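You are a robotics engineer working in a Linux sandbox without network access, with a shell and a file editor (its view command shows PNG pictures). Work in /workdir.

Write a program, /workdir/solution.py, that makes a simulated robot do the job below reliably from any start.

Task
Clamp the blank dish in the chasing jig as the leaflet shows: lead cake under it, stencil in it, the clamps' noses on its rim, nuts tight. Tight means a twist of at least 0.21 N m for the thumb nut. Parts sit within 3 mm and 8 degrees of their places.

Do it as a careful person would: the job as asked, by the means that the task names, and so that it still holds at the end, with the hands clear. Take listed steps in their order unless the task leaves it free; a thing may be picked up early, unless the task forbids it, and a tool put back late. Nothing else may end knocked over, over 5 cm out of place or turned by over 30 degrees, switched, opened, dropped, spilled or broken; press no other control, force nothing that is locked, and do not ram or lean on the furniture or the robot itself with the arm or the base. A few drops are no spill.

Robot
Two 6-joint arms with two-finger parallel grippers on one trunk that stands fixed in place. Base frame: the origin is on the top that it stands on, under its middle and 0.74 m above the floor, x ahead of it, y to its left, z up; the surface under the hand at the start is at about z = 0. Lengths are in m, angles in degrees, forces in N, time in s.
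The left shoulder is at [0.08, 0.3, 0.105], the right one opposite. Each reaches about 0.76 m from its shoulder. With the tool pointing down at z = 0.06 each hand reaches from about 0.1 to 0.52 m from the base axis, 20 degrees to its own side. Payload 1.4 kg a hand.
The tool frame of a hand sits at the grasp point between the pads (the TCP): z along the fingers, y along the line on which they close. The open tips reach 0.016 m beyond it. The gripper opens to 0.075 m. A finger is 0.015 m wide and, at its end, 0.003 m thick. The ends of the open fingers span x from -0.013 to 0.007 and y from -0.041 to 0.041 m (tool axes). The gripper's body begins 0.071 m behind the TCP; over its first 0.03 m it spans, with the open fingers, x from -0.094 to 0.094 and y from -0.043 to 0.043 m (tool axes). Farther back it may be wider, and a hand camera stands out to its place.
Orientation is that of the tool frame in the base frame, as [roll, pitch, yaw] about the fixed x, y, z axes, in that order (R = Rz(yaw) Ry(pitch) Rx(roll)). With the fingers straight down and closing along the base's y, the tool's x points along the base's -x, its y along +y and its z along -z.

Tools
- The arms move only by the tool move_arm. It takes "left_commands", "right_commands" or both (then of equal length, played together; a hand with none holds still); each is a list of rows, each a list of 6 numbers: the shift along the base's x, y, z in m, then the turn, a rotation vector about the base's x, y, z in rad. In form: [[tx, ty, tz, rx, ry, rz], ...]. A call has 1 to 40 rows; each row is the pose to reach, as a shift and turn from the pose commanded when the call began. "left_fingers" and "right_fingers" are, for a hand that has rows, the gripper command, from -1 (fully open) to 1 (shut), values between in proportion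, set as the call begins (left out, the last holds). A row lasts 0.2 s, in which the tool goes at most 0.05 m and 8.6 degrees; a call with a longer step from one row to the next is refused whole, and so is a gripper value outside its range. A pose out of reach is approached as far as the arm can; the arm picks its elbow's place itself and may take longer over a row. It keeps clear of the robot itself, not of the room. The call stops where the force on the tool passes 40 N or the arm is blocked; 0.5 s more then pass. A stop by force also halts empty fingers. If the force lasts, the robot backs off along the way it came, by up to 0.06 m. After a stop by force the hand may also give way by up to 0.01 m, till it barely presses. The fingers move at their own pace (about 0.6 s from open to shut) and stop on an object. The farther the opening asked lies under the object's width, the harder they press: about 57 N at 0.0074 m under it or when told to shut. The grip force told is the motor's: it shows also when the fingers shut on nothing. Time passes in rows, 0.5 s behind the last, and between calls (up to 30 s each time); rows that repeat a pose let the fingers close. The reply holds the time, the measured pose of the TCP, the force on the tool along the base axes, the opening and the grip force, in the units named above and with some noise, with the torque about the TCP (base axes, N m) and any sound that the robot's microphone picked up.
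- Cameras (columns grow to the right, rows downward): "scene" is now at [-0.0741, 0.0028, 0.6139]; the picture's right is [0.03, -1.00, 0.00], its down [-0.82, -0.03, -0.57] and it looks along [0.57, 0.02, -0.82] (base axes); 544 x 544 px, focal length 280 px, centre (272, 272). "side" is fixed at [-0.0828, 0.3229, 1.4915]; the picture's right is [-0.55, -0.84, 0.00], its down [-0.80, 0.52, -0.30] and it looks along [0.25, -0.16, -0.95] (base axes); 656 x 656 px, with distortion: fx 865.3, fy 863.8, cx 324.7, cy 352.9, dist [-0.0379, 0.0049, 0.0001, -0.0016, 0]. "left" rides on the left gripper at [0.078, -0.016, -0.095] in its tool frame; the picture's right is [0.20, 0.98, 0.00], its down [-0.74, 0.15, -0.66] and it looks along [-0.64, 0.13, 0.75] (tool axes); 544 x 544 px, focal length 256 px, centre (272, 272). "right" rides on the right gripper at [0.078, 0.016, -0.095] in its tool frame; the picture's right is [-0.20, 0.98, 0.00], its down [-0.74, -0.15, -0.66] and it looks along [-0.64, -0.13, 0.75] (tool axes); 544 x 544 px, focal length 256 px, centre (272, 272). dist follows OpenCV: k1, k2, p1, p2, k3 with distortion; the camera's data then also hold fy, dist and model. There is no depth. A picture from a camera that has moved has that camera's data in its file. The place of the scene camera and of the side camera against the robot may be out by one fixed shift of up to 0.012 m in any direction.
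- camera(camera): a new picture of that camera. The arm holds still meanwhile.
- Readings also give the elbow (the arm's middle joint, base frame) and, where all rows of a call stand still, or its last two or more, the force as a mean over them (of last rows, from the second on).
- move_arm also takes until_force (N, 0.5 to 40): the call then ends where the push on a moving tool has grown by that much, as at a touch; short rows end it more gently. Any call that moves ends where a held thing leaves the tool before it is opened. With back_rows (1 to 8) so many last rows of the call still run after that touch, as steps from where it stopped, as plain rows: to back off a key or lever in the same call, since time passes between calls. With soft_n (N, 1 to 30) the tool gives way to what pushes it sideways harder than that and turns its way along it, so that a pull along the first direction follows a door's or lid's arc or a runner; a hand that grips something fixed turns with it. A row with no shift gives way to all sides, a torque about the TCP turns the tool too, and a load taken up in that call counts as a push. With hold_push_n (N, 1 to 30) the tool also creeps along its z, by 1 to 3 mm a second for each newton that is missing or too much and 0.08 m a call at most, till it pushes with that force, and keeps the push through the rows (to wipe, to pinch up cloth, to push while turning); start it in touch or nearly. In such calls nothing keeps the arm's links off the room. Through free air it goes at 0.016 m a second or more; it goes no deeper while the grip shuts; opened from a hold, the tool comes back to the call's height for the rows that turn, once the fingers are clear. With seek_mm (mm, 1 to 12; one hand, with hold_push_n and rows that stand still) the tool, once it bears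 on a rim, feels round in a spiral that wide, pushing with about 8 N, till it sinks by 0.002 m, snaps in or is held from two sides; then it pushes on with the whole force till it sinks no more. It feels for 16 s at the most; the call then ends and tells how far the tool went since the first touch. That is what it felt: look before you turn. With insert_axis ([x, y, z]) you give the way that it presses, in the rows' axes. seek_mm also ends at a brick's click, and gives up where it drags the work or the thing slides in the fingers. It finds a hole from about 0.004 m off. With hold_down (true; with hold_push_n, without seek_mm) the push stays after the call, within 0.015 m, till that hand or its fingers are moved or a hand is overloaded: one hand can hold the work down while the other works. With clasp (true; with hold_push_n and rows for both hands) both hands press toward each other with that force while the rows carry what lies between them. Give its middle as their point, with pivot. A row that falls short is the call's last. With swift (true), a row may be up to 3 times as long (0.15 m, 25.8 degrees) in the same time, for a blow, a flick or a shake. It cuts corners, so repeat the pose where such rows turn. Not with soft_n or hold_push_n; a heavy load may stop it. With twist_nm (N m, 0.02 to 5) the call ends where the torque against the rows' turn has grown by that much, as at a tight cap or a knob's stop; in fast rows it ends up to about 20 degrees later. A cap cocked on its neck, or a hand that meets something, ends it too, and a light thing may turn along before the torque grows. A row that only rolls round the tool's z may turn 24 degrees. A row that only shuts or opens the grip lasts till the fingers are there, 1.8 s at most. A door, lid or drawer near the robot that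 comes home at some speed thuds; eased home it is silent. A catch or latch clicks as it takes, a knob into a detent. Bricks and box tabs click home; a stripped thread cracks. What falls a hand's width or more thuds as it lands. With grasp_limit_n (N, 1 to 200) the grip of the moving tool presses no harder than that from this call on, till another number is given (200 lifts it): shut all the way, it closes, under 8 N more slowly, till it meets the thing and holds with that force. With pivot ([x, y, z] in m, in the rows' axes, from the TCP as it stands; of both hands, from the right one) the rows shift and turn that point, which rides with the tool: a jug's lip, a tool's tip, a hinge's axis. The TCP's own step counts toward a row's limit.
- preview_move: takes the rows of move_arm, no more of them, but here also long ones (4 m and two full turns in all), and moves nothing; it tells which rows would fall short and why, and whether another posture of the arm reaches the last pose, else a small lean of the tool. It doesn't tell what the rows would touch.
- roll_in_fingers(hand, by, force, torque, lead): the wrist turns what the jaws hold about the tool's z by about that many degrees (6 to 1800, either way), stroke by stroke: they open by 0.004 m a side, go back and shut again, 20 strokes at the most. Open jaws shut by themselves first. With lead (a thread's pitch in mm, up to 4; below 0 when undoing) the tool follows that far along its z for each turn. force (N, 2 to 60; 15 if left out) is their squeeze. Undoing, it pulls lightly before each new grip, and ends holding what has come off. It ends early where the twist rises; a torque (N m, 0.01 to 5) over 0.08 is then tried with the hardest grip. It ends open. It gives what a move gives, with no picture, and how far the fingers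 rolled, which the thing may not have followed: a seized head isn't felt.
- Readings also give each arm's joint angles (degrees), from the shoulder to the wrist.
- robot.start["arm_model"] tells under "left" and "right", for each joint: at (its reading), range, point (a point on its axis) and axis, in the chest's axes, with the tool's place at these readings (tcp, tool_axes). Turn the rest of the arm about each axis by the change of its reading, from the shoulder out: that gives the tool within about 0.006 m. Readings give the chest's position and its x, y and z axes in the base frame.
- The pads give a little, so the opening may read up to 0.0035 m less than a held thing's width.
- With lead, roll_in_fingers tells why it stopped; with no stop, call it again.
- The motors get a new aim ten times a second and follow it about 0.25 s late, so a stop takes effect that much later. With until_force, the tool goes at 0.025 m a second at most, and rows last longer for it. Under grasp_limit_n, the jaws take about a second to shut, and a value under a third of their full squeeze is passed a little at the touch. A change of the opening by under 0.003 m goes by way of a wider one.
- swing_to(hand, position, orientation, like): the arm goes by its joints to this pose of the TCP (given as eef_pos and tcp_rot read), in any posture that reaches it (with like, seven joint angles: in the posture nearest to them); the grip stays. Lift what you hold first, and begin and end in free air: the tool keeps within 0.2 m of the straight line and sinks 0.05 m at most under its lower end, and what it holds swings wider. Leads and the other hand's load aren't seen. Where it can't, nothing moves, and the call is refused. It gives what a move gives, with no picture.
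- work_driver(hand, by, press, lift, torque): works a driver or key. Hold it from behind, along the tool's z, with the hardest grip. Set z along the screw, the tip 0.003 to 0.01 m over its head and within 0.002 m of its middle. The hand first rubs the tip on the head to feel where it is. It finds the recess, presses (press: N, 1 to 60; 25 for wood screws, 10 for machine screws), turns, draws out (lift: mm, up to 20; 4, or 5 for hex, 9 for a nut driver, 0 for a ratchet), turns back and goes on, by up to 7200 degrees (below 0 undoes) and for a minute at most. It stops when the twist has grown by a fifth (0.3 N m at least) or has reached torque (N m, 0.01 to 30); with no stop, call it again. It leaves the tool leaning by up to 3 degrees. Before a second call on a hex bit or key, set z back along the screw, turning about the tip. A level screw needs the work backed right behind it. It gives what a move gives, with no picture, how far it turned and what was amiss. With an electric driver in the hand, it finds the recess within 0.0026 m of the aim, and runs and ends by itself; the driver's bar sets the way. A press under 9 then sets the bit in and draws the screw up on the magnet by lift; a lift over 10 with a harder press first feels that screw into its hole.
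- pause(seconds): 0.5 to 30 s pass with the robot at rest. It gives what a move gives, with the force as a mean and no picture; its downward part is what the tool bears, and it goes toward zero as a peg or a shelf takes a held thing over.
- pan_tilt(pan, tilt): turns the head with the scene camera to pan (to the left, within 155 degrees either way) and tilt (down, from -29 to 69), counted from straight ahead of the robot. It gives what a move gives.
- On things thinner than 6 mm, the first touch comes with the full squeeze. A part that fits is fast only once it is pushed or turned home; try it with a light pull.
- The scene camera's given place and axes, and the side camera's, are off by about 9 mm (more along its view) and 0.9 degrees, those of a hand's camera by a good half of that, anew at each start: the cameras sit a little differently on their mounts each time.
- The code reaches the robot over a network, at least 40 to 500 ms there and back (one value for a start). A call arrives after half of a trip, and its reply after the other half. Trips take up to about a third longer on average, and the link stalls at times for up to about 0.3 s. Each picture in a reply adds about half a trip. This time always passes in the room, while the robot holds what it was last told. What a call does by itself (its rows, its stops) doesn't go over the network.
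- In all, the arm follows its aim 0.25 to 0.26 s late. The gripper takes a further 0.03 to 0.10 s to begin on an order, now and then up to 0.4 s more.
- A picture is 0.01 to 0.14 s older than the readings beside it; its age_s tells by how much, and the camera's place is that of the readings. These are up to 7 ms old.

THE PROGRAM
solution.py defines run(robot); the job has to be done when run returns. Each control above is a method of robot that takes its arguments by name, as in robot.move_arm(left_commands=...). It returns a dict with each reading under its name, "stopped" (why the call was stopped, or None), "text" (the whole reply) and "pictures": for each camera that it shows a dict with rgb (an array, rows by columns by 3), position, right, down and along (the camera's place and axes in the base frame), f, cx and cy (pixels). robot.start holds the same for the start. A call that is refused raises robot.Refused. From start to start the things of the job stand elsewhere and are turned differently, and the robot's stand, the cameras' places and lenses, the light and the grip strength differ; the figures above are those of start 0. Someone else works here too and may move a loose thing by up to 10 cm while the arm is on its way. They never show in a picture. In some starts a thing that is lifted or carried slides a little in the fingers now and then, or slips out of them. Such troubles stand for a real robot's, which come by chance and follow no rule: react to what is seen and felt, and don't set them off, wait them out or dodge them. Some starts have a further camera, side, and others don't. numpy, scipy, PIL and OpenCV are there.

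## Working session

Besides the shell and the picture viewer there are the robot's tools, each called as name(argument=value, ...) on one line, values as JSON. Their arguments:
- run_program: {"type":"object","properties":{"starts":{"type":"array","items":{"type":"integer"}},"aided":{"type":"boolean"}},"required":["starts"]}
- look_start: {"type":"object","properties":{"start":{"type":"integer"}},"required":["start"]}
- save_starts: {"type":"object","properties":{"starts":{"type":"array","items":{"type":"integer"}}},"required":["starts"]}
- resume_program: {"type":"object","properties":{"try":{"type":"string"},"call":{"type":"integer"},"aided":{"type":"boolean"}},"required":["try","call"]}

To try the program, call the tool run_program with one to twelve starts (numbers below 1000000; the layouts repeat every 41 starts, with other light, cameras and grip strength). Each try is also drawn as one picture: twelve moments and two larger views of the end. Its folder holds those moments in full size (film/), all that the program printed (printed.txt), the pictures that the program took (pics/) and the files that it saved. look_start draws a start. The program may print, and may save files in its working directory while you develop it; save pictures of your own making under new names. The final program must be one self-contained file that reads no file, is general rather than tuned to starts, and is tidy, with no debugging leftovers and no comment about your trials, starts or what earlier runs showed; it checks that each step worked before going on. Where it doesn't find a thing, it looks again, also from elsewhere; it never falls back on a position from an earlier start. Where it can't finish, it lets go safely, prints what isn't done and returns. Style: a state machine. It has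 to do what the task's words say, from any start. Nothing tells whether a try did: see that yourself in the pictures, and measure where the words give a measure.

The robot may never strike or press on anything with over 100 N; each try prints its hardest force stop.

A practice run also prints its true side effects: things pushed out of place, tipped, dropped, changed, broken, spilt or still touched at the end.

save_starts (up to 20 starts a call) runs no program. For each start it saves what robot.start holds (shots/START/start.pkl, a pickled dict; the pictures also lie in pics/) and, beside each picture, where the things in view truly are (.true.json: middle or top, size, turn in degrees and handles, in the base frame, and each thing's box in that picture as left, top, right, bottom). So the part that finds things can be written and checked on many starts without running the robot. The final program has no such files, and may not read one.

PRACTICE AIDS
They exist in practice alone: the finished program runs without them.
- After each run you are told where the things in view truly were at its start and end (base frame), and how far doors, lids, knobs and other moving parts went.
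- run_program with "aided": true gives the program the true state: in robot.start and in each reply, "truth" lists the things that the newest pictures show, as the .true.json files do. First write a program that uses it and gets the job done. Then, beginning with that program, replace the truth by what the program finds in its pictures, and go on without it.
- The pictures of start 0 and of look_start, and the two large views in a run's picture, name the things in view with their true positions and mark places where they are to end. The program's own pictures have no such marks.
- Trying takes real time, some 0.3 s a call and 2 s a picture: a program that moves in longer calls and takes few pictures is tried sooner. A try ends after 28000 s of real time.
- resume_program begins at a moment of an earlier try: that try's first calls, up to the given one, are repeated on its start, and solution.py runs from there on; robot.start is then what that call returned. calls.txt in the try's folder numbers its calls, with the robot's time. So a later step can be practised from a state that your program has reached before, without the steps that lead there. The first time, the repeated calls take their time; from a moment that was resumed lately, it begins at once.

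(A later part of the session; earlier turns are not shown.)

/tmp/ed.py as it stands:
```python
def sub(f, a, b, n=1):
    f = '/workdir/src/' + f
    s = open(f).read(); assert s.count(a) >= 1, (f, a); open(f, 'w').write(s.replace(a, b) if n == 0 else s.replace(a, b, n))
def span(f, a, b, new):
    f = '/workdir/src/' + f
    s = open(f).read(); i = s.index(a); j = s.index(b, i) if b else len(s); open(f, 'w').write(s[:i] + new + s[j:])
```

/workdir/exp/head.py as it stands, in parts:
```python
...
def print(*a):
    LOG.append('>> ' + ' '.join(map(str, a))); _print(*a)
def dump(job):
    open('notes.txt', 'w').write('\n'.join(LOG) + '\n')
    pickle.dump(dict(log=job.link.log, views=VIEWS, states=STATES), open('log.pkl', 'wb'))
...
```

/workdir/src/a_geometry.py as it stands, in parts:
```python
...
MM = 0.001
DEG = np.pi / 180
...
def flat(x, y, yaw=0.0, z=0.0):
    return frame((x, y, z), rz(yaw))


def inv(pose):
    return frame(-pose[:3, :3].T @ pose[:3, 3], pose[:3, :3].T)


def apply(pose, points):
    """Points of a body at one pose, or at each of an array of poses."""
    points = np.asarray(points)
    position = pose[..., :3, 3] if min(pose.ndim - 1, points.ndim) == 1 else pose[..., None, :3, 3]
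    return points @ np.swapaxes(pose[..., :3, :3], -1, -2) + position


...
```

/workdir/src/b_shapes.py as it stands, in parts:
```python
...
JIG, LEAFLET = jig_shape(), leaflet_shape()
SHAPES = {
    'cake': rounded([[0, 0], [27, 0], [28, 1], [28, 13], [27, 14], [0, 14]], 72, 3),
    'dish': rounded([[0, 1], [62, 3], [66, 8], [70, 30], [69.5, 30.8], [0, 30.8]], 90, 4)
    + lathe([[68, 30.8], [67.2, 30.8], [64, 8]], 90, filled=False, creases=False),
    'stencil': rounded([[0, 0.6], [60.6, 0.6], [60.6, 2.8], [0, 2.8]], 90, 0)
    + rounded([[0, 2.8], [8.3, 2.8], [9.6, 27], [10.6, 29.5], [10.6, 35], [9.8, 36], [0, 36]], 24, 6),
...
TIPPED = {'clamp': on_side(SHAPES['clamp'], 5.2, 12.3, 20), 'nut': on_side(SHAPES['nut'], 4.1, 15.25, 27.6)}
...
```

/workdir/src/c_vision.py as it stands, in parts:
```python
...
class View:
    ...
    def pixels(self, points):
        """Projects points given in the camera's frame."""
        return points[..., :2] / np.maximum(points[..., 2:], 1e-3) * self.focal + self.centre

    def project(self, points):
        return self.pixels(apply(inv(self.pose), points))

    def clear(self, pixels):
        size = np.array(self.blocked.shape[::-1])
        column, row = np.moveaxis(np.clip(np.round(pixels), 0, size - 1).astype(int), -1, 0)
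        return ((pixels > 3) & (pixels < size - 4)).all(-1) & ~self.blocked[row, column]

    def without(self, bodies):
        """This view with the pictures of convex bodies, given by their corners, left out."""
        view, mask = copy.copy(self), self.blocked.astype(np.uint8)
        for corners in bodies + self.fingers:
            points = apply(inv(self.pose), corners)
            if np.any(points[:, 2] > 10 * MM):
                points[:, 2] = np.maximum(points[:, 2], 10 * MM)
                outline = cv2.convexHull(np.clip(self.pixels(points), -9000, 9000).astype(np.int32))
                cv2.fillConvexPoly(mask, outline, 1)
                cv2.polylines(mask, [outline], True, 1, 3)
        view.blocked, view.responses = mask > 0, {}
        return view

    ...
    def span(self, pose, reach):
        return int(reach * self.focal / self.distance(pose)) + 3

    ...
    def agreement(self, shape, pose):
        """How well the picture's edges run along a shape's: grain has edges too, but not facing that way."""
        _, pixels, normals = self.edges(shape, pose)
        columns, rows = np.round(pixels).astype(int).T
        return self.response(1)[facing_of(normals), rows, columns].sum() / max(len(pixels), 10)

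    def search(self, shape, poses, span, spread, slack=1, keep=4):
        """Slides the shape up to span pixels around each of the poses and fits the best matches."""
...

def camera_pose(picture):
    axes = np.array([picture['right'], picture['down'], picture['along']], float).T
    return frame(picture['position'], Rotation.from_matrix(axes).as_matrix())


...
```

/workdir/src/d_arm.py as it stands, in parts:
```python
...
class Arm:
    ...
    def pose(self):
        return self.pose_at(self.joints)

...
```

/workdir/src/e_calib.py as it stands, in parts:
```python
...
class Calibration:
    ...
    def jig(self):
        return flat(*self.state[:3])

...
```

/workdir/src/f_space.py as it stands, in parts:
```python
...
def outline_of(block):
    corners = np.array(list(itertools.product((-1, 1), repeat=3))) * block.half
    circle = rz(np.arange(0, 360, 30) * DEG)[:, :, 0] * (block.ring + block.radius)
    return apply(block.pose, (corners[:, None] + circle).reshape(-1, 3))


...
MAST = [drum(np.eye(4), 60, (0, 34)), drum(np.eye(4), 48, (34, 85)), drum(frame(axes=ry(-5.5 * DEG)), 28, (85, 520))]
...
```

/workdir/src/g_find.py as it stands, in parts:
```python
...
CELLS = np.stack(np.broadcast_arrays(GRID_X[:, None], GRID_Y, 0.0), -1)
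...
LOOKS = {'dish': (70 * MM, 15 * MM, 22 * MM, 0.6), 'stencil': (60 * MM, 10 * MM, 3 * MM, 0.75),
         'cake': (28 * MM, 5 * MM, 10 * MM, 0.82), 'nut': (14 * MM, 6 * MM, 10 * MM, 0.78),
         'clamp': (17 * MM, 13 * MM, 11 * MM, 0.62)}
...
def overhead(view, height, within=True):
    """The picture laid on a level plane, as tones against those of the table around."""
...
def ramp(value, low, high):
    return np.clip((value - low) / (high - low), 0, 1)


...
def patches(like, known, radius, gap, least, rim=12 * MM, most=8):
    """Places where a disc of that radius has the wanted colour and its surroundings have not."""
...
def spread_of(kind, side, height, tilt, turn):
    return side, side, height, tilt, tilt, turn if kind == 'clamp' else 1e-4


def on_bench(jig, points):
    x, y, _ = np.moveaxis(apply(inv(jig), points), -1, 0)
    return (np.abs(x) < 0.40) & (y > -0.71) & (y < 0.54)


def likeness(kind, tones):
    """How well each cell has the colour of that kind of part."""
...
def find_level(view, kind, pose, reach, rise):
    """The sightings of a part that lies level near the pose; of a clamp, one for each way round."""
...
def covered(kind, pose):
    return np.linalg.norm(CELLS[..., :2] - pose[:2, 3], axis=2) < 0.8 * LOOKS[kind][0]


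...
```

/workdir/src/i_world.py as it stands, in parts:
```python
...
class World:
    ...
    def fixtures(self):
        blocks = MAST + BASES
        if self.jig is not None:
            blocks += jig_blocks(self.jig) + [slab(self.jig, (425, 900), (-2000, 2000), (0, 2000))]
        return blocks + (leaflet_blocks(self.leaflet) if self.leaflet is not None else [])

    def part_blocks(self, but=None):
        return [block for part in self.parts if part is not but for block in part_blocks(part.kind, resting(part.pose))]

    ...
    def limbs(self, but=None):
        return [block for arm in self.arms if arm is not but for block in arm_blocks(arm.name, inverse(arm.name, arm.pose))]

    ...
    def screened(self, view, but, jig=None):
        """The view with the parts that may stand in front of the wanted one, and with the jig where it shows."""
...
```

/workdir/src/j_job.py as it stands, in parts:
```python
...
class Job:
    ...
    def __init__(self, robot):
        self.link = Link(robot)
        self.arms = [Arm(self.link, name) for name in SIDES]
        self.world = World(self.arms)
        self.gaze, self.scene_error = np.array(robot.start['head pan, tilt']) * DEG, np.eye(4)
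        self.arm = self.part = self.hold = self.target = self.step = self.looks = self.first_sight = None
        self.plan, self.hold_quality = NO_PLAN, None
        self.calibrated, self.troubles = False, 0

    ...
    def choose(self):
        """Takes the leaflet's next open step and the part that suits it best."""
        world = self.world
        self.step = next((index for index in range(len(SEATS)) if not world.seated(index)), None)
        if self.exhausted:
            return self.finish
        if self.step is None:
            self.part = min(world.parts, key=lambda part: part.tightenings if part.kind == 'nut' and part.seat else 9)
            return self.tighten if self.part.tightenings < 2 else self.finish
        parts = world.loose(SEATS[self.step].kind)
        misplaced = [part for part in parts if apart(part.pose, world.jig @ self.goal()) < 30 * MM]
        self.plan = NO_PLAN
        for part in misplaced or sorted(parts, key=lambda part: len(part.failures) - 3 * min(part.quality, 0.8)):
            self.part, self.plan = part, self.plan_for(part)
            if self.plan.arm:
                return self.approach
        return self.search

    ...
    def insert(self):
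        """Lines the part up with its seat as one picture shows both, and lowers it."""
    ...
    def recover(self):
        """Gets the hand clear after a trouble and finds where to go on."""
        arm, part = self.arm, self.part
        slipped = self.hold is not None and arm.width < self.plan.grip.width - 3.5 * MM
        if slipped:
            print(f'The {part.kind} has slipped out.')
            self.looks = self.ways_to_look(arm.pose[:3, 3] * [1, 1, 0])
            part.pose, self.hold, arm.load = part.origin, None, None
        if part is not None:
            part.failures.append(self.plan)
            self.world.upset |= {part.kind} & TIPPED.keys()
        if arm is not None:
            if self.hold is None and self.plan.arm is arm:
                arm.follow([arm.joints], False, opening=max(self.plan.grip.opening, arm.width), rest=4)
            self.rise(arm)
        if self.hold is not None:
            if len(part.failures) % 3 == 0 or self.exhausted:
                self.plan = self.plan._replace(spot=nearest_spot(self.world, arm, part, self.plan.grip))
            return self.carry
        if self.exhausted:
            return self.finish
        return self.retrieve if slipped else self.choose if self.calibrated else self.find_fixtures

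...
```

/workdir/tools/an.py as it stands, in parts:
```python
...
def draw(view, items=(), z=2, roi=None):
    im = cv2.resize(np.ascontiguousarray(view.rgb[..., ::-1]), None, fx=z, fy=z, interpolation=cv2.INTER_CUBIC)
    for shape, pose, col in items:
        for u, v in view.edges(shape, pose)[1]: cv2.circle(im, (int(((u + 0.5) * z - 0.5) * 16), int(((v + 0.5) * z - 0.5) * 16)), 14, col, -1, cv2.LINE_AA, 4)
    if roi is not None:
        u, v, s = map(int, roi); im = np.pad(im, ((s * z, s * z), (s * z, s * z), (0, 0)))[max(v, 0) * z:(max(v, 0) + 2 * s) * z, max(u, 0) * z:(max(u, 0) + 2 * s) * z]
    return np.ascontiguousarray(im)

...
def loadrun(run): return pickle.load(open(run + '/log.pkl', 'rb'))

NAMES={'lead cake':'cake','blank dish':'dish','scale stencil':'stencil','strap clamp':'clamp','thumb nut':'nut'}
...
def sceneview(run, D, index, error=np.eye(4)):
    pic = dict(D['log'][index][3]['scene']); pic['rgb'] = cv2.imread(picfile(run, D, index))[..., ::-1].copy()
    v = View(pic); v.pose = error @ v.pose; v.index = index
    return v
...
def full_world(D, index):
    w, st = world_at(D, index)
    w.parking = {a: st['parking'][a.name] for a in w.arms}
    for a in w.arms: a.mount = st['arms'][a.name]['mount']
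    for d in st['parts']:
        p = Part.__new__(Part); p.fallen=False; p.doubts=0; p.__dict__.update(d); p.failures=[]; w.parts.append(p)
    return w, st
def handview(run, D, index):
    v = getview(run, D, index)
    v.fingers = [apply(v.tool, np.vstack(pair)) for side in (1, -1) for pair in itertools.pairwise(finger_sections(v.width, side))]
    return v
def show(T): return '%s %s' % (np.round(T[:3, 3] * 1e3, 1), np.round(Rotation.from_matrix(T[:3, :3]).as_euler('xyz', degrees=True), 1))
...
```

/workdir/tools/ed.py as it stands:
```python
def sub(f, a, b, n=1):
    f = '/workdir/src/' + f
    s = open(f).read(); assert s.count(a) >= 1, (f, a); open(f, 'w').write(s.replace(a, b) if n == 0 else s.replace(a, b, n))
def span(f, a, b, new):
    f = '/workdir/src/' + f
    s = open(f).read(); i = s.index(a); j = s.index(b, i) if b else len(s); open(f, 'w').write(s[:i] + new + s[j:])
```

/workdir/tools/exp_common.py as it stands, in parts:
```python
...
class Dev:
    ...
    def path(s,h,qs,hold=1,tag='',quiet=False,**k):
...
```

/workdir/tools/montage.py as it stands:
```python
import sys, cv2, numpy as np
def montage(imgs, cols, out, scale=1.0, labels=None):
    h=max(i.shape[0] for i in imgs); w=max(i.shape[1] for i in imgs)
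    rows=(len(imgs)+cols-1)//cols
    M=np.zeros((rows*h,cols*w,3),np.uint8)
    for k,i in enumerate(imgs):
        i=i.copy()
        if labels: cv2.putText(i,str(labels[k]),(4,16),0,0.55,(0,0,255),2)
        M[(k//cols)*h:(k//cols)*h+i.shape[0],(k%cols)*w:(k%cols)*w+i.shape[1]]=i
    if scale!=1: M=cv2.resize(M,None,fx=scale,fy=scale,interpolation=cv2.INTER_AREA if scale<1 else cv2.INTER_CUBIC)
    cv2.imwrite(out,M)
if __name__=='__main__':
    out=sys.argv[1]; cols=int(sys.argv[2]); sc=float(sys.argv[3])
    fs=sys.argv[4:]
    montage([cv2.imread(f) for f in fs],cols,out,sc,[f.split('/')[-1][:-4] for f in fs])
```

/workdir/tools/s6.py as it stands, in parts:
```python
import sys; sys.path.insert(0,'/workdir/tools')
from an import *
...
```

View /workdir/v/m.png

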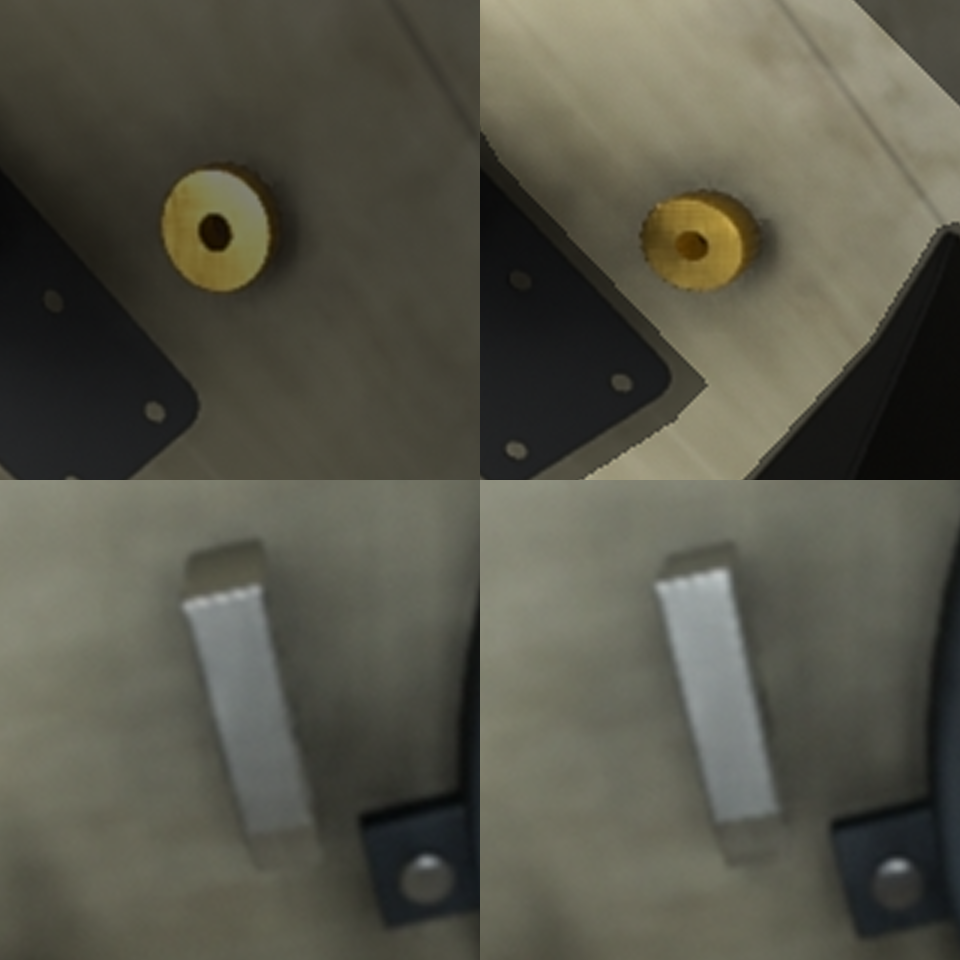

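```bash
cd /workdir && export OMP_NUM_THREADS=1 OPENBLAS_NUM_THREADS=1 && cat > /tmp/q3.py <<'P'
import sys; sys.path.insert(0,'/workdir/tools')
from an import *
run='/workdir/runs/027_start19'; D=loadrun(run)
ims=[]
for i in (319,):
    w,st=full_world(D,i); v=handview(run,D,i); arm=[a for a in w.arms if a.name==v.name][0]
    px=v.project(np.array([.133,-.368,0.01]))
    for b in w.fixtures()+w.limbs(arm):
        if not v.without([outline_of(b)]).clear(px): print('masks',show(b.pose),b.half,b.radius, apply(inv(v.pose),outline_of(b))[:,2].min())
run='/workdir/runs/027_start2'; D=loadrun(run)
for i in (226,265,285,303):
    w,st=full_world(D,i-1); v=handview(run,D,i)
    part=min(w.parts,key=lambda p:np.linalg.norm(p.pose[:2,3]-[.297,-.421]))
    vv=w.screened(v,part); place=part.pose[:2,3]; reach=35*MM
    print([(round(s.score,2),round(s.fit.quality,2),show(s.fit.pose)) for s in find_level(vv,'clamp',part.pose,reach,1*MM)])
    poses = [flat(*place, turn * DEG, 0) for turn in range(0, 360, 10)]
    fit = vv.search(TIPPED['clamp'], poses, vv.span(poses[0], reach), (reach, reach, 1 * MM, 0.7 * DEG, 0.7 * DEG, 15 * DEG), keep=8)
    print(show(fit.pose),fit.quality,fit.share,vv.agreement(TIPPED['clamp'],fit.pose))
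    ims.append(draw(vv,[(TIPPED['clamp'],fit.pose,(0,0,255))],4,(*v.project(np.array([.297,-.421,0.01])),60)))
cv2.imwrite('v/m.png',np.vstack([np.hstack(ims[:2]),np.hstack(ims[2:])]))
P
python3 /tmp/q3.py; cat tools/gh6.py | head -60
```

```text
masks [ 997.6 -170.9 1000. ] [ 0.   0.  -0.1] [0.24 2.   1.  ] 0.0 -2.7259490290486843
[(np.float32(0.39), 0.41, '[ 334.1 -397.4   -0.5] [ 0.   0.1 -1.2]'), (np.float32(0.39), 0.42, '[ 334.1 -397.4   -0.5] [ 0.   0.1 -1.1]'), (np.float32(0.32), 0.32, '[ 333.7 -397.3   -0.3] [  -0.    -0.  -179.2]')]
[ 294.9 -420.1    0. ] [  0.4   0.  177.7] 0.3902908265590668 1.0 0.41190335
[(np.float32(0.36), 0.36, '[ 333.7 -399.    -0.7] [ 0.   0.1 -2.2]'), (np.float32(0.37), 0.38, '[ 333.7 -399.    -0.7] [ 0.   0.1 -2. ]'), (np.float32(0.33), 0.34, '[ 333.5 -398.5   -0.4] [  -0.1   -0.  -179.8]')]
[ 299.  -420.2   -0.6] [ 0.5 -0.  -3.3] 0.4423781633377075 1.0 0.4935623
[(np.float32(0.4), 0.41, '[ 333.7 -398.9   -0.9] [-0.   0.1 -1.4]'), (np.float32(0.41), 0.43, '[ 333.7 -398.8   -0.9] [-0.   0.1 -1.1]'), (np.float32(0.35), 0.36, '[ 333.4 -398.8   -0.7] [ -0.   -0.1 177.6]')]
[ 300.7 -421.1   -0.2] [  0.7   0.1 174.6] 0.38884007930755615 1.0 0.5384868
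[(np.float32(0.41), 0.44, '[ 334.6 -397.5   -0.4] [ 0.   0.  -0.6]'), (np.float32(0.41), 0.42, '[ 334.5 -397.5   -0.4] [ 0.   0.  -0.5]'), (np.float32(0.35), 0.37, '[ 334.3 -397.4   -0.3] [  -0.    -0.  -178.7]')]
[ 301.9 -420.3   -0.1] [  0.7   0.1 174.8] 0.39183154702186584 1.0 0.51129144
import sys,re; sys.path.insert(0,'tools')
from an import *
out={}
for run in sorted(glob.glob('runs/025_start*')+glob.glob('runs/022_start*')):
    D=loadrun(run); L=open(run+'/notes.txt').read().split('\n'); jig=None
    for l in L:
        m=re.match(r'(\d+) t\d+ (jig \d+|seated|locate) \[(.*?)\] \[(.*?)\] (\S+)',l)
        if not m: continue
        i=int(m[1]); T=frame(np.array(m[3].split(),float)*MM,Rotation.from_euler('xyz',np.array(m[4].split(),float),degrees=True).as_matrix())
        if m[2][:3]=='jig': jig=T; continue
        st=[s for s in D['states'] if s['n']<i][-1]
        if st['step'] is None: continue
        kind=SEATS[st['step']].kind
        if m[2]=='seated' and kind=='clamp':
            w,_=full_world(D,i-1); w.parts=[p for p in w.parts if p.seat is not None]; J=w.jig@jig; view=w.screened(handview(run,D,i),None,J); p=J@SEATS[st['step']].pose@T
            a,b=view.agreement(SHAPES[kind],p),view.agreement(SHAPES[kind],p@flat(0,0,np.pi)); out.setdefault('flip',[]).append((round(float(a-b),2),round(float(a),2),run[5:],i))
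        if m[2]=='locate' and kind in('cake','dish','stencil'):
            view=handview(run,D,i); f=view.fit(SHAPES[kind],T,spread_of(kind,5*MM,3*MM,0.7*DEG,0),(2,2)); out.setdefault(kind,[]).append((round(float(view.agreement(SHAPES[kind],f.pose)+f.quality)/2,2),round(f.quality,2)))
for k,v in out.items(): print(k,len(v),sorted(v)[:6])
```

View /workdir/v/m.png

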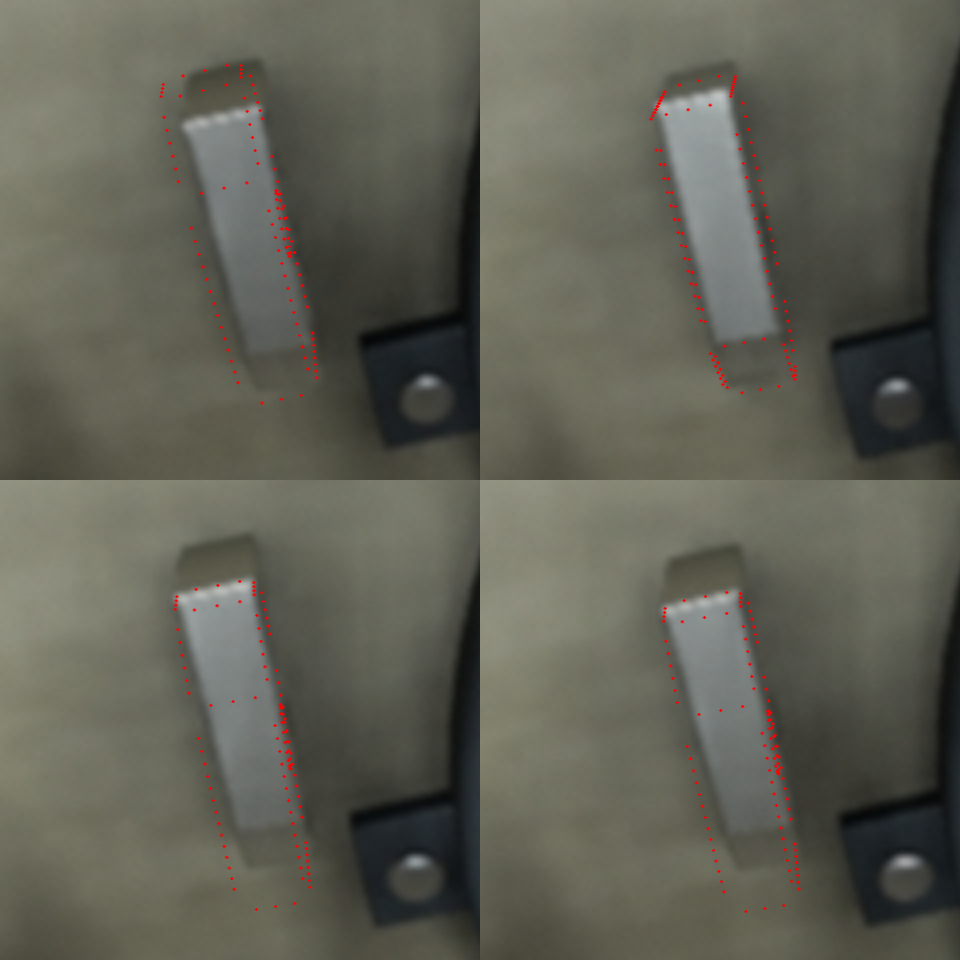

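```bash
cd /workdir && export OMP_NUM_THREADS=1 OPENBLAS_NUM_THREADS=1 && python3 - <<'P'
import sys
sys.path.insert(0,'tools')
from ed import *
span('c_vision.py', "        for corners in bodies + self.fingers:", "        view.blocked, view.responses", '''        for corners in bodies + self.fingers:
            points = in_front(apply(inv(self.pose), corners), 30 * MM)
            if len(points):
                outline = cv2.convexHull(self.pixels(points).astype(np.int32))
                cv2.fillConvexPoly(mask, outline, 1)
                cv2.polylines(mask, [outline], True, 1, 3)
''')
sub('c_vision.py', "def camera_pose(picture):", '''def in_front(points, depth):
    """The corners of a convex body that is cut off at that depth before the camera."""
    ahead, behind = points[points[:, 2] > depth], points[points[:, 2] <= depth, None]
    cuts = ahead + (behind - ahead) * (ahead[:, 2:] - depth) / (ahead - behind)[..., 2:]
    return np.vstack([ahead, cuts.reshape(-1, 3)])


def camera_pose(picture):''')
P
cat > tools/fp1.py <<'P'
import sys,re,time; sys.path.insert(0,'/workdir/tools')
from an import *
rows=[]
for run in sys.argv[2:]:
    D=loadrun(run); L=open(run+'/notes.txt').read().split('\n')
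    states=D['states']
    for i,l in enumerate(D['log']):
        if l[0]!='camera': continue
        st=[s for s in states if s['n']<i][-1]
        if st['state'] not in ('survey','approach','search','retrieve'): continue
        w,_=full_world(D,i-1)
        for a in w.arms: a.pose_=None
        if l[1]['camera']=='scene':
            nx=[s for s in states if s['n']>=i][0]
            v=sceneview(run,D,i); v.pose=v.pose@nx['scene_error']; looker=None
            fit=w.screened(v.without([outline_of(b) for b in MAST+w.limbs()]),None).search(JIG,[w.jig],12,np.repeat((8*MM,0.4*DEG),3))
            if fit.quality>0.5 and fit.share>0.6: v.pose=w.jig@inv(fit.pose)@v.pose
        else:
            v=handview(run,D,i); looker=[a for a in w.arms if a.name==v.name][0]
        truth=[(NAMES[t['name']],np.array(t['centre'])) for t in l[2].get('truth',[]) if t['name'] in NAMES]
        view=v.without([outline_of(b) for b in w.fixtures()+w.limbs(looker)]); eye=view.pose[:3,3]
        within = on_bench(w.jig, CELLS) & (np.linalg.norm((CELLS - eye)[..., :2], axis=2) < 2.4 * eye[2])
        for kind,(radius,gap,height,least) in LOOKS.items():
            tones=overhead(view,height,within); like=likeness(kind,tones); places=patches(like,tones.known,radius,gap,0.2)
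            if kind=='clamp': places = patches(-tones.light, tones.known & (tones.blue > -0.2), 3 * MM, 3 * MM, 0.15, 3 * MM, 5) + places
            for place in places:
                if not view.clear(view.project(np.array([*place,height]))): continue
                turns = range(0, 360, 15) if kind == 'clamp' else [0]
                span = view.span(flat(*place), 6 * MM + 0.25 * radius)
                fit = view.search(SHAPES[kind], [flat(*place, turn * DEG) for turn in turns], span, spread_of(kind, 15 * MM, 1 * MM, 0.5 * DEG, 15 * DEG))
                if not fit.count: continue
                eased = least * (1 - 0.25 * ramp(view.span(fit.pose, radius), 22, 42)); col=(like * tones.known)[covered(kind, fit.pose)].mean()
                ok=fit.quality > eased and fit.share > 0.3 and col > 0.25
                d=min([np.linalg.norm(c[:2]-fit.pose[:2,3]) for k,c in truth if k==kind and c[2]<0.02] or [9])
                rows.append(dict(run=run[5:],i=i,cam=l[1]['camera'],kind=kind,q=fit.quality,share=fit.share,a=float(view.agreement(SHAPES[kind],fit.pose)),col=float(col),ok=bool(ok),d=d,span=view.span(fit.pose,radius),xy=fit.pose[:2,3]))
                if ok: view = view.without([outline_of(block) for block in part_blocks(kind, fit.pose)])
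    pickle.dump(rows,open(sys.argv[1],'wb')); print(run,len(rows),flush=True)
P
(timeout 420 python3 tools/fp1.py /tmp/fpa.pkl runs/027_start* runs/022_start* > /tmp/fpa.txt 2>&1 &) ; (timeout 420 python3 tools/fp1.py /tmp/fpb.pkl runs/025_start* > /tmp/fpb.txt 2>&1 &); sleep 45; cat /tmp/fpa.txt /tmp/fpb.txt; grep -h -o -E "locate .* (False|True) \[\([0-9.]+" runs/027_start*/notes.txt | sed -E 's/.*off (\[[^]]*\]).*\[\(/\1 /' | awk '{print $NF, $0}' | sort -n | head -12; cat src/h_plan.py | sed -n '/def plan_topple/,$p'
```

```text
0.42 [-366.2  438.5  -56.5] 0.42
0.43 [-352.1  215.   -55.8] 0.43
0.44 [-361.9  430.7  -56.2] 0.44
0.57 [-0.1  2.7 -2.5] 0.57
0.59 [ 0.5  0.8 -4.2] 0.59
0.64 [-0.2 -0.6  2. ] 0.64
0.66 [-342.9  227.3  -55.7] 0.66
0.67 [ 1.1  3.2 -1.5] 0.67
0.67 [-93.1 -55.7 -18.3] 0.67
0.69 [-0.2  2.3 -1.7] 0.69
0.7 [ 2.  -2.  -0.6] 0.7
0.71 [ 0.7 -1.7  1. ] 0.71
def plan_topple(world, part):
    """The cheapest way to push over a part that lies on its side, with the shut fingertips leading."""
    best, pose, (height, top) = NO_PLAN, resting(part.pose), TOPPLE_HEIGHTS[part.kind]
    pushes, pointing = presses_at(height)
    sides = np.array([-1, 1]) / MM
    body = slab(pose, sides * RADII[part.kind], sides * HEIGHTS[part.kind] / 2, (0, top))
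    for arm, side in itertools.product(world.arms, (1, -1)):
        blocks, way = world.blocks(but=part, mover=arm), side * pose[:3, 1]
        start, spot = shifted(pose, -19 * MM * way) @ TURNS, shifted(pose, 16 * MM * way)
        costs = holding_costs(arm, pushes, start, blocks + [body]) \
            + holding_costs(arm, pushes, shifted(start, topple_stroke(way)), blocks)
        tools = np.array([start @ push.tool for push in pushes])
        costs += np.where(side * pointing[..., 1] > -0.1, 5 * travel_costs(arm, tools), np.inf)
        costs += 20 * ramp(-gaps(blocks, spot[:3, 3] + 8 * MM * UP), -25 * MM, -10 * MM)
        costs += sum(3.0 for tried in part.failures if tried.arm is arm and tried.spot is not None
                     and apart(tried.spot, spot) < 10 * MM)
        index, turn = np.unravel_index(costs.argmin(), costs.shape)
        if costs.min() < best.cost:
            best = Plan(costs.min(), arm, pushes[index], tools[index, turn], spot)
    return best


def topple_stroke(way):
    """The fingertips rise as they push, so that their friction helps the part over."""
    return 30 * MM * way + 18 * MM * UP


def nearest_spot(world, arm, part, grip):
    """A free spot close by on which the arm can put down what it holds."""
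    spots, blocks = relay_spots(world, part), world.blocks(part, arm)
    hopes = holding_costs(arm, [grip], spots[:, None] @ TURNS)[0].min(1) + [20 * apart(arm.pose, spot) for spot in spots]
    spots = spots[np.argsort(hopes)[:30]]
    costs = holding_costs(arm, [grip], spots[:, None] @ TURNS, blocks)[0] + [[20 * apart(arm.pose, spot)] for spot in spots]
    if not np.isfinite(costs.min()):
        raise Trouble(f'there is no place to put the {part.kind} down')
    index, turn = np.unravel_index(costs.argmin(), costs.shape)
    return spots[index] @ TURNS[turn]


def plan_stroke(world, nut, place):
    """The arm, the grip and the headings, in clockwise order, that turn a nut best."""
    turns, options = np.arange(2 * np.pi, -2 * np.pi, -STROKE_STEP), []
    poses = frame(place, rz(turns))
    for arm in world.arms:
        blocks = world.blocks(but=nut, mover=arm)
        for lean in range(-30, 36, 5):
            grip = grip_at((0, 0, 0, 0, 26.3, 44, 0), lean)
            q = arm.joints_for(poses @ grip.tool)
            able = usable(q, 5 * DEG) & usable(arm.joints_for(raised(poses @ grip.tool, 28 * MM)), 1 * DEG) \
                & (q[:, 2] > 30 * DEG)
            able[able] = (Space(arm, blocks, grip.opening).clearance(q[able]).T > [4.5 * MM, 0, 15 * MM]).all(1)
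            for (run,) in ndimage.find_objects(ndimage.label(able)[0]):
                spare = max(run.stop - run.start - 28, 0) // 2
                run = slice(run.start + spare, run.stop - spare)
                options.append((3 * (run.stop - run.start) - abs(lean), Stroke(arm, grip, turns[run])))
    options = [option for option in options if len(option[1].turns) > 4]
    if not options:
        raise Trouble('no arm can turn the nut')
    return max(options, key=lambda option: option[0])[1]


def viewpoints(space, target, near, far, count=2500):
    """Free joints from which the hand's camera has the target in the open part of its picture."""
    arm, (x, y, _) = space.arm, target - base_of(space.arm.name)
    heading, lean, roll = RANDOM.uniform([-100, -30, -20], [100, 45, 20], (count, 3)).T * DEG
    axes = downward(np.arctan2(y, x) + heading, lean) @ rx(roll)
    sight = unit(RANDOM.uniform([-0.2, -0.5, 1], [0.2, -0.25, 1], (count, 3))) * RANDOM.uniform(near, far, (count, 1))
    q = arm.joints_for(frame(target - np.einsum('nij,nj->ni', axes, apply(arm.mount, sight)), axes))
    q = q[usable(q, 6 * DEG) & (q[:, 2] > 35 * DEG)][:300]
    return q[space.room(q) > 30 * MM]
```

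```bash
cd /workdir && cat /tmp/fpa.txt /tmp/fpb.txt; grep -B3 -A6 -E "off \[-93.1" runs/027_start*/notes.txt | cut -c1-250; grep -B22 -A28 "the dish does not sit" runs/027_start27/notes.txt | cut -c1-200
```

```text
runs/027_start19/notes.txt-412 t1098 choose
runs/027_start19/notes.txt-412 t1098 approach
runs/027_start19/notes.txt-412 t1098 plan nut right [ 337.4 -245.5   84.2] [ 180.     0.  -166.9] 3.7 0.0 [ 331.4 -211.    56.8] [ 0.   0.  13.1]
runs/027_start19/notes.txt:414 t1110 locate [ 329.9 -225.7   57.2] [0.  0.  9.7] off [-93.1 -55.7 -18.3] yaw -0 tilt 0 True [(0.67, 0.68, 'tipped')]
runs/027_start19/notes.txt-414 t1110 topple
runs/027_start19/notes.txt-417 t1120 topple [-0.4  0.8 -1.3] [-0.17  0.99  0.  ]
runs/027_start19/notes.txt-418 t1126 withdraw
runs/027_start19/notes.txt-421 t1131 choose
runs/027_start19/notes.txt-421 t1131 search
runs/027_start19/notes.txt-423 t1138 sift 423 (2, [])
83 t210 insert
84 t210 jig 84 [-0.9  0.3  1.6] [ 0.2  0.5 -0. ] 0.43 427
84 t210 hold 84 [ 0.  -0.  -0.3] [ 0.1 -0.7 -0. ] 0.64 95 off [ 1.1 -1.  -0.8] yaw -0 tilt 1
84 t210 miss [  3.6  -2.7 -51.6]
87 t216 jig 87 [0.5 0.8 1.9] [-0.   0.4  0.1] 0.55 222
87 t216 hold 87 [-0.1  0.   0. ] [0.  0.1 0.1] 0.61 91 off [ 1.6 -1.3  0. ] yaw -0 tilt 2
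87 t216 miss [ 1.5  1.3 -0.1]
93 t226 jig 93 [0.5 2.4 3. ] [0.1 0.4 0.3] 0.59 194
93 t226 hold 93 [-0.  0.  0.] [0. 0. 0.] 0.64 92 off [2.3 0.4 0.5] yaw -0 tilt 2
93 t226 miss [-0.3  1.3  1.5]
98 t232 jig 98 [-0.2  2.5  3.4] [0.3 0.5 0.5] 0.56 200
98 t232 hold 98 [-0.  -0.   0.1] [-0.  0.  0.] 0.61 91 off [2.2 0.1 0. ] yaw -0 tilt 2
98 t232 miss [-0.9  0.5 -0.6]
99 t234 dipped [ 0.8 -0.8  0.4] [-0.  -0.3 -0.6]
99 t234 home [ 0.8 -0.8  0.4] [-0.  -0.3 -0.6]
103 t241 inspect
104 t241 jig 104 [-0.   2.1  2.8] [0.1 0.4 0.2] 0.7 433
104 t241 seated [ 0.2 -2.1 -0.1] [-0.1  0.  -0. ] 0.81 111 true [-0.4 -0.1 41. ] tilt 0
106 t244 jig 106 [-0.9  0.6  1.9] [-0.2  0.5  0.3] 0.74 371
106 t244 seated [ 0.5 -2.  -0.1] [0.1 0.1 0. ] 0.92 84 true [-0.4 -0.1 41. ] tilt 0
106 t244 jig 106 [-0.9  0.6  1.9] [-0.2  0.5  0.3] 0.74 371
106 t244 seated [ 0.5 -2.  -0.1] [0.2 0.1 0. ] 0.93 84 true [-0.4 -0.1 41. ] tilt 0
>> inspect: the dish does not sit in its place
106 t244 recover
108 t248 choose
108 t248 approach
108 t248 plan dish left [351.4 291.8  53. ] [-171.     0.   164.6] 0.7 0.0045000000000000005 False
110 t251 locate [335.7 227.9  27.5] [ 0.   0.  -0.4] off [ 0.7 -0.1  2. ] yaw -0 tilt 0 False [(0.82, 0.87, 'level')]
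110 t251 grasp
112 t255 locate [335.8 229.   26.5] [ 0.   0.  -0.4] off [0.8 1.  1. ] yaw -0 tilt 0
119 t267 shut [ 0.8  0.2  0.2  0.   0.1 -0.2] 0.0047
121 t270 hold 121 [-2.7  0.6  1.5] [ 1.   1.5 -1.2] 0.73 84 off [-0.2 -2.4  2.4] yaw -0 tilt 1
121 t270 carry
122 t272 insert
123 t272 jig 123 [-0.4 -0.4  2.6] [ 0.1  0.3 -0.2] 0.72 150
123 t272 hold 123 [ 0.   0.1 -0.7] [-0.4 -0.4 -0. ] 0.71 84 off [ 0.3 -2.8  2.5] yaw -0 tilt 1
123 t272 miss [  0.1   0.3 -47.7]
126 t276 jig 126 [ 0.2 -0.4  2.2] [-0.1  0.4 -0.1] 0.57 148
126 t276 hold 126 [ 0.1  0.1 -0.3] [-0.2  0.  -0. ] 0.72 84 off [ 0.9 -1.7  1.6] yaw -0 tilt 2
126 t276 miss [-0.   0.3 -2.2]
127 t278 dipped [-1.4 -0.5 -0.5] [-0.1  0.6  0.4]
127 t278 home [-1.4 -0.5 -0.5] [-0.1  0.6  0.4]
131 t285 inspect
132 t285 jig 132 [-1.   0.9  2.7] [0.1 0.4 0.1] 0.74 336
132 t285 seated [-0.8 -0.2 -0.1] [-0.  -0.1  0. ] 0.81 110 true [-1.4  0.9 41. ] tilt 0
132 t285 choose
132 t285 approach
132 t285 plan stencil left [286.1 556.7  34.3] [-180.    0. -150.] 0.5 0.0205 False
134 t289 locate [287.9 556.    2.1] [0. 0. 0.] off [ 1.9 -2.   2.1] yaw -0 tilt 0 False [(0.88, 0.97, 'level')]
134 t289 grasp
136 t292 locate [289.1 555.3   2. ] [0. 0. 0.] off [ 3.1 -2.7  2. ] yaw -0 tilt 0
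```

```bash
cd /workdir && sleep 30; ps aux | grep fp1 | head -3; cat /tmp/fpa.txt /tmp/fpb.txt
```

```text
agent    10382  0.0  0.0   7696  3308 ?        S    12:08   0:00 timeout 420 python3 tools/fp1.py /tmp/fpa.pkl runs/027_start12 runs/027_start19 runs/027_start2 runs/027_start24 runs/027_start27 runs/027_start3 runs/022_start13 runs/022_start14 runs/022_start16 runs/022_start17 runs/022_start18 runs/022_start20 runs/022_start21 runs/022_start22 runs/022_start23 runs/022_start24 runs/022_start25 runs/022_start26
agent    10384  0.0  0.0   7696  3224 ?        S    12:08   0:00 timeout 420 python3 tools/fp1.py /tmp/fpb.pkl runs/025_start1 runs/025_start15 runs/025_start19 runs/025_start2 runs/025_start27 runs/025_start28 runs/025_start29 runs/025_start3 runs/025_start30 runs/025_start6 runs/025_start7 runs/025_start8
runs/027_start12 258
runs/025_start1 312
```

```bash
cd /workdir && export OMP_NUM_THREADS=1 OPENBLAS_NUM_THREADS=1 && sed -n 1,150p src/h_plan.py; cat /tmp/fpa.txt /tmp/fpb.txt
```

```text
# ---------------------------------------------------------------- planning

Seat = namedtuple('Seat', 'kind pose')
Grip = namedtuple('Grip', 'tool width opening cost')
Plan = namedtuple('Plan', 'cost arm grip tool spot')
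NO_PLAN = Plan(np.inf, None, None, None, None)
Stroke = namedtuple('Stroke', 'arm grip turns')

STUDS = [flat(0, 0, turn * DEG) @ flat(STUD_CIRCLE, 0, np.pi) for turn in (0, 120, 240)]
SEATS = [Seat(kind, frame(height * MM * UP)) for kind, height in (('cake', 16), ('dish', 25.5), ('stencil', 34))] \
    + [Seat(kind, raised(stud, height * MM)) for kind, height in (('clamp', 56), ('nut', 76)) for stud in STUDS]
TURNS = frame(axes=rz(np.arange(0, 360, 15) * DEG))
PAD = np.array([-2.0, 0.0, 8.0]) * MM
HOVER = 55 * MM
RELAY_COST, DRAG_COST = 6.0, 22.0
STROKE_STEP = 7.5 * DEG

# Where a part is gripped, in mm and degrees: y, the fingertips' height, the heading and the roll
# of the jaws, the part's width there, the opening and an extra cost.
GRIP_SITES = {'cake': [(0, 5.5, 0, 0, 55, 73, 0)],
              'dish': [(66.5 * side, 13, 0, -9 * side, 4.5, 28, 0) for side in (1, -1)],
              'stencil': [(0, 20, 0, 0, 20.5, 42, 0)],
              'clamp': [(0, 3, heading, 0, 19.5, 35, 0) for heading in (0, 180)]
              + [(0, 3, heading, 0, 50.5, 68, 3) for heading in (-90, 90)],
              'nut': [(0, 3.5, 0, 0, 26.3, 43, 0)]}


def grip_at(site, lean, spin=0):
    y, height, heading, roll, width, opening, cost = site
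    axes = rx(roll * DEG) @ downward(heading * DEG, lean * DEG) @ rz(spin * DEG)
    lowest = min(((finger_sections(0, side)[0] - PAD) @ axes[2]).min() for side in (1, -1))
    tool = frame((0, y * MM, height * MM - lowest), axes) @ frame(-PAD)
    return Grip(tool, width * MM, opening * MM, cost + (lean / 20) ** 2)


LEANS = (-40, -30, -20, -10, 0, 10, 20, 28, 35, 42, 48, 54)
GRIPS = {kind: [grip_at(site, lean) for site in sites for lean in LEANS] for kind, sites in GRIP_SITES.items()}
# Where shut fingertips press on a part to drag it, in mm: ahead of its middle, and how high.
DRAG_SITES = {'cake': (10, 14), 'dish': (30, 8), 'stencil': (46, 2), 'clamp': (0, 12), 'nut': (0, 15)}
# How they lean for that, and how the hand is spun about them: on its side it reaches farther.
PRESS_ANGLES = [(lean, 0) for lean in (-30, -15, 0, 15, 30)] + list(itertools.product((30, 42, 54), (-80, 80)))
# Of a part on its side, in mm: how high the fingertips begin to push it, and how high it stands.
TOPPLE_HEIGHTS = {'clamp': (7, 20), 'nut': (13, 28)}


def resting(pose):
    """A part's pose as it was seen, with the height put right if it lies flat on the bench."""
    return raised(pose, -pose[2, 3]) if pose[2, 3] < 11 * MM and pose[2, 2] > 0.99999 else pose


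def alike(kind, pose):
    """The poses in which a part lies as it does at the given one."""
    return pose[..., None, :, :] @ (TURNS[:1] if kind == 'clamp' else TURNS)


def backed(tool, height):
    """The tool lifted off its work, and drawn back a little where it reaches far over the table."""
    along = tool[..., :3, 2] * [1, 1, 0]
    slanted = (np.linalg.norm(along, axis=-1) > 0.4) & (tool[..., 2, 3] < 45 * MM)
    return shifted(tool, height * (UP - 0.6 * along * slanted[..., None]))


def posture_cost(q):
    margins = np.maximum(np.minimum(q - LOWEST, HIGHEST - q), 3 * DEG)
    cost = ((3 * DEG / (margins - 2 * DEG)) ** 2).sum(-1) + (q[..., 4] / DEG / 50) ** 2 + (q[..., 5] / DEG / 130) ** 2
    return np.where(usable(q), cost + (12 * DEG / margins[..., 2]) ** 2, np.inf)


def holding_costs(arm, grips, poses, blocks=None):
    """What it costs to hold a part at each pose with each grip; without blocks, by reach alone."""
    costs = []
    for grip in grips:
        tools = poses @ grip.tool
        low, high = arm.joints_for(tools), arm.joints_for(backed(tools, HOVER))
        cost = (posture_cost(low) + posture_cost(high)) / 2 + grip.cost
        able = np.isfinite(cost)
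        if blocks is not None and able.any():
            space = Space(arm, blocks, grip.opening)
            gap, height, body = np.minimum(space.clearance(low[able]), space.clearance(high[able]) - 3 * MM)
            cramp = (7 * MM / np.maximum(gap, 1e-6)) ** 2 + (np.maximum(30 * MM - body, 0) / (7 * MM)) ** 2
            cost[able] += np.where((gap > 1.5 * MM) & (height > 0.5 * MM) & (body > 0), cramp, np.inf)
        costs.append(cost)
    return np.array(costs)


def travel_costs(arm, tools):
    return 0.3 * np.linalg.norm(arm.joints_for(backed(tools, HOVER)) - arm.joints, axis=-1)


def relay_spots(world, part):
    """Free places on the bench around the jig."""
    local = np.array(list(itertools.product(np.arange(-0.28, 0.26, 0.035), np.arange(-0.47, 0.48, 0.035), [0.0])))
    places = apply(world.jig, local)
    return frame(places[gaps(world.blocks(but=part), places + 8 * MM * UP) > RADII[part.kind] + 25 * MM])


def plan_move(world, part, goal):
    """The cheapest way to take a part to its goal, straight or by putting it down and gripping anew."""
    kind, poses, picks, puts = part.kind, alike(part.kind, resting(part.pose)), {}, {}
    blocks = {arm: world.blocks(but=part, mover=arm) for arm in world.arms}
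    for arm in world.arms:
        costs = holding_costs(arm, GRIPS[kind], poses, blocks[arm])
        finals = holding_costs(arm, GRIPS[kind], alike(kind, goal), blocks[arm]).min(1)
        for index, (grip, cost, final) in enumerate(zip(GRIPS[kind], costs, finals)):
            tools = poses @ grip.tool
            cost = cost + travel_costs(arm, tools)
            cost += sum(2.0 for tried in part.failures if tried.arm is arm and tried.grip is grip)
            if np.isfinite(cost.min()):
                picks[arm, index] = Plan(cost.min(), arm, grip, tools[cost.argmin()], None)
            if np.isfinite(final) and (kind != 'clamp' or grip.width < 30 * MM):
                puts[arm, index] = final + (np.linalg.norm(grip.tool[:2, 2]) / 0.42) ** 4
    plans = [picks[key]._replace(cost=picks[key].cost + puts[key]) for key in picks if key in puts]
    best = min(plans, key=lambda plan: plan.cost, default=NO_PLAN)
    relay_cost = RELAY_COST * (1 + part.relays)
    if not picks or not puts or best.cost < relay_cost + min(p.cost for p in picks.values()) + min(puts.values()):
        return best

    def relay_costs(spots, checked):
        """For each spot and turn, the cost of coming by it, and for each pick that of getting there."""
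        turned = spots[:, None] @ TURNS
        stay = {(arm, index): holding_costs(arm, [GRIPS[kind][index]], turned, blocks[arm] if checked else None)[0]
                for arm, index in {**picks, **puts}}
        first = np.array([picks[key].cost + stay[key] for key in picks])
        second = np.min([puts[key] + stay[key] for key in puts], 0)
        detour = sum(np.linalg.norm(spots[:, :2, 3] - end[:2, 3], axis=1) for end in (part.pose, goal))
        second = second if kind == 'clamp' else second.min(1, keepdims=True)
        return first.min(0) + second + relay_cost + 2 * detour[:, None], first

    spots = relay_spots(world, part)
    hopes = relay_costs(spots, False)[0].min(1)
    for tried, index in enumerate(np.argsort(hopes)):
        if hopes[index] + 0.2 * tried >= best.cost:
            break
        (totals,), first = relay_costs(spots[index:index + 1], True)
        turn = totals.argmin()
        if totals[turn] < best.cost:
            pick = list(picks.values())[first[:, 0, turn].argmin()]
            best = pick._replace(cost=totals[turn], spot=spots[index] @ TURNS[turn])
    return best


def presses_at(height):
    """Ways to set the shut fingertips at a height, and where they point for each way and turn."""
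    presses = [grip_at((0, height, 0, 0, 0, 0, 0), *angles) for angles in PRESS_ANGLES]
    return presses, np.array([(TURNS @ press.tool)[:, :3, 2] for press in presses])


def plan_drag(world, part):
    """The cheapest way to drag a part that cannot be gripped to where it can, with the fingers trailing."""
    best, pose, (ahead, height) = NO_PLAN, resting(part.pose), DRAG_SITES[part.kind]
runs/027_start12 258
runs/025_start1 312
runs/025_start15 523
```

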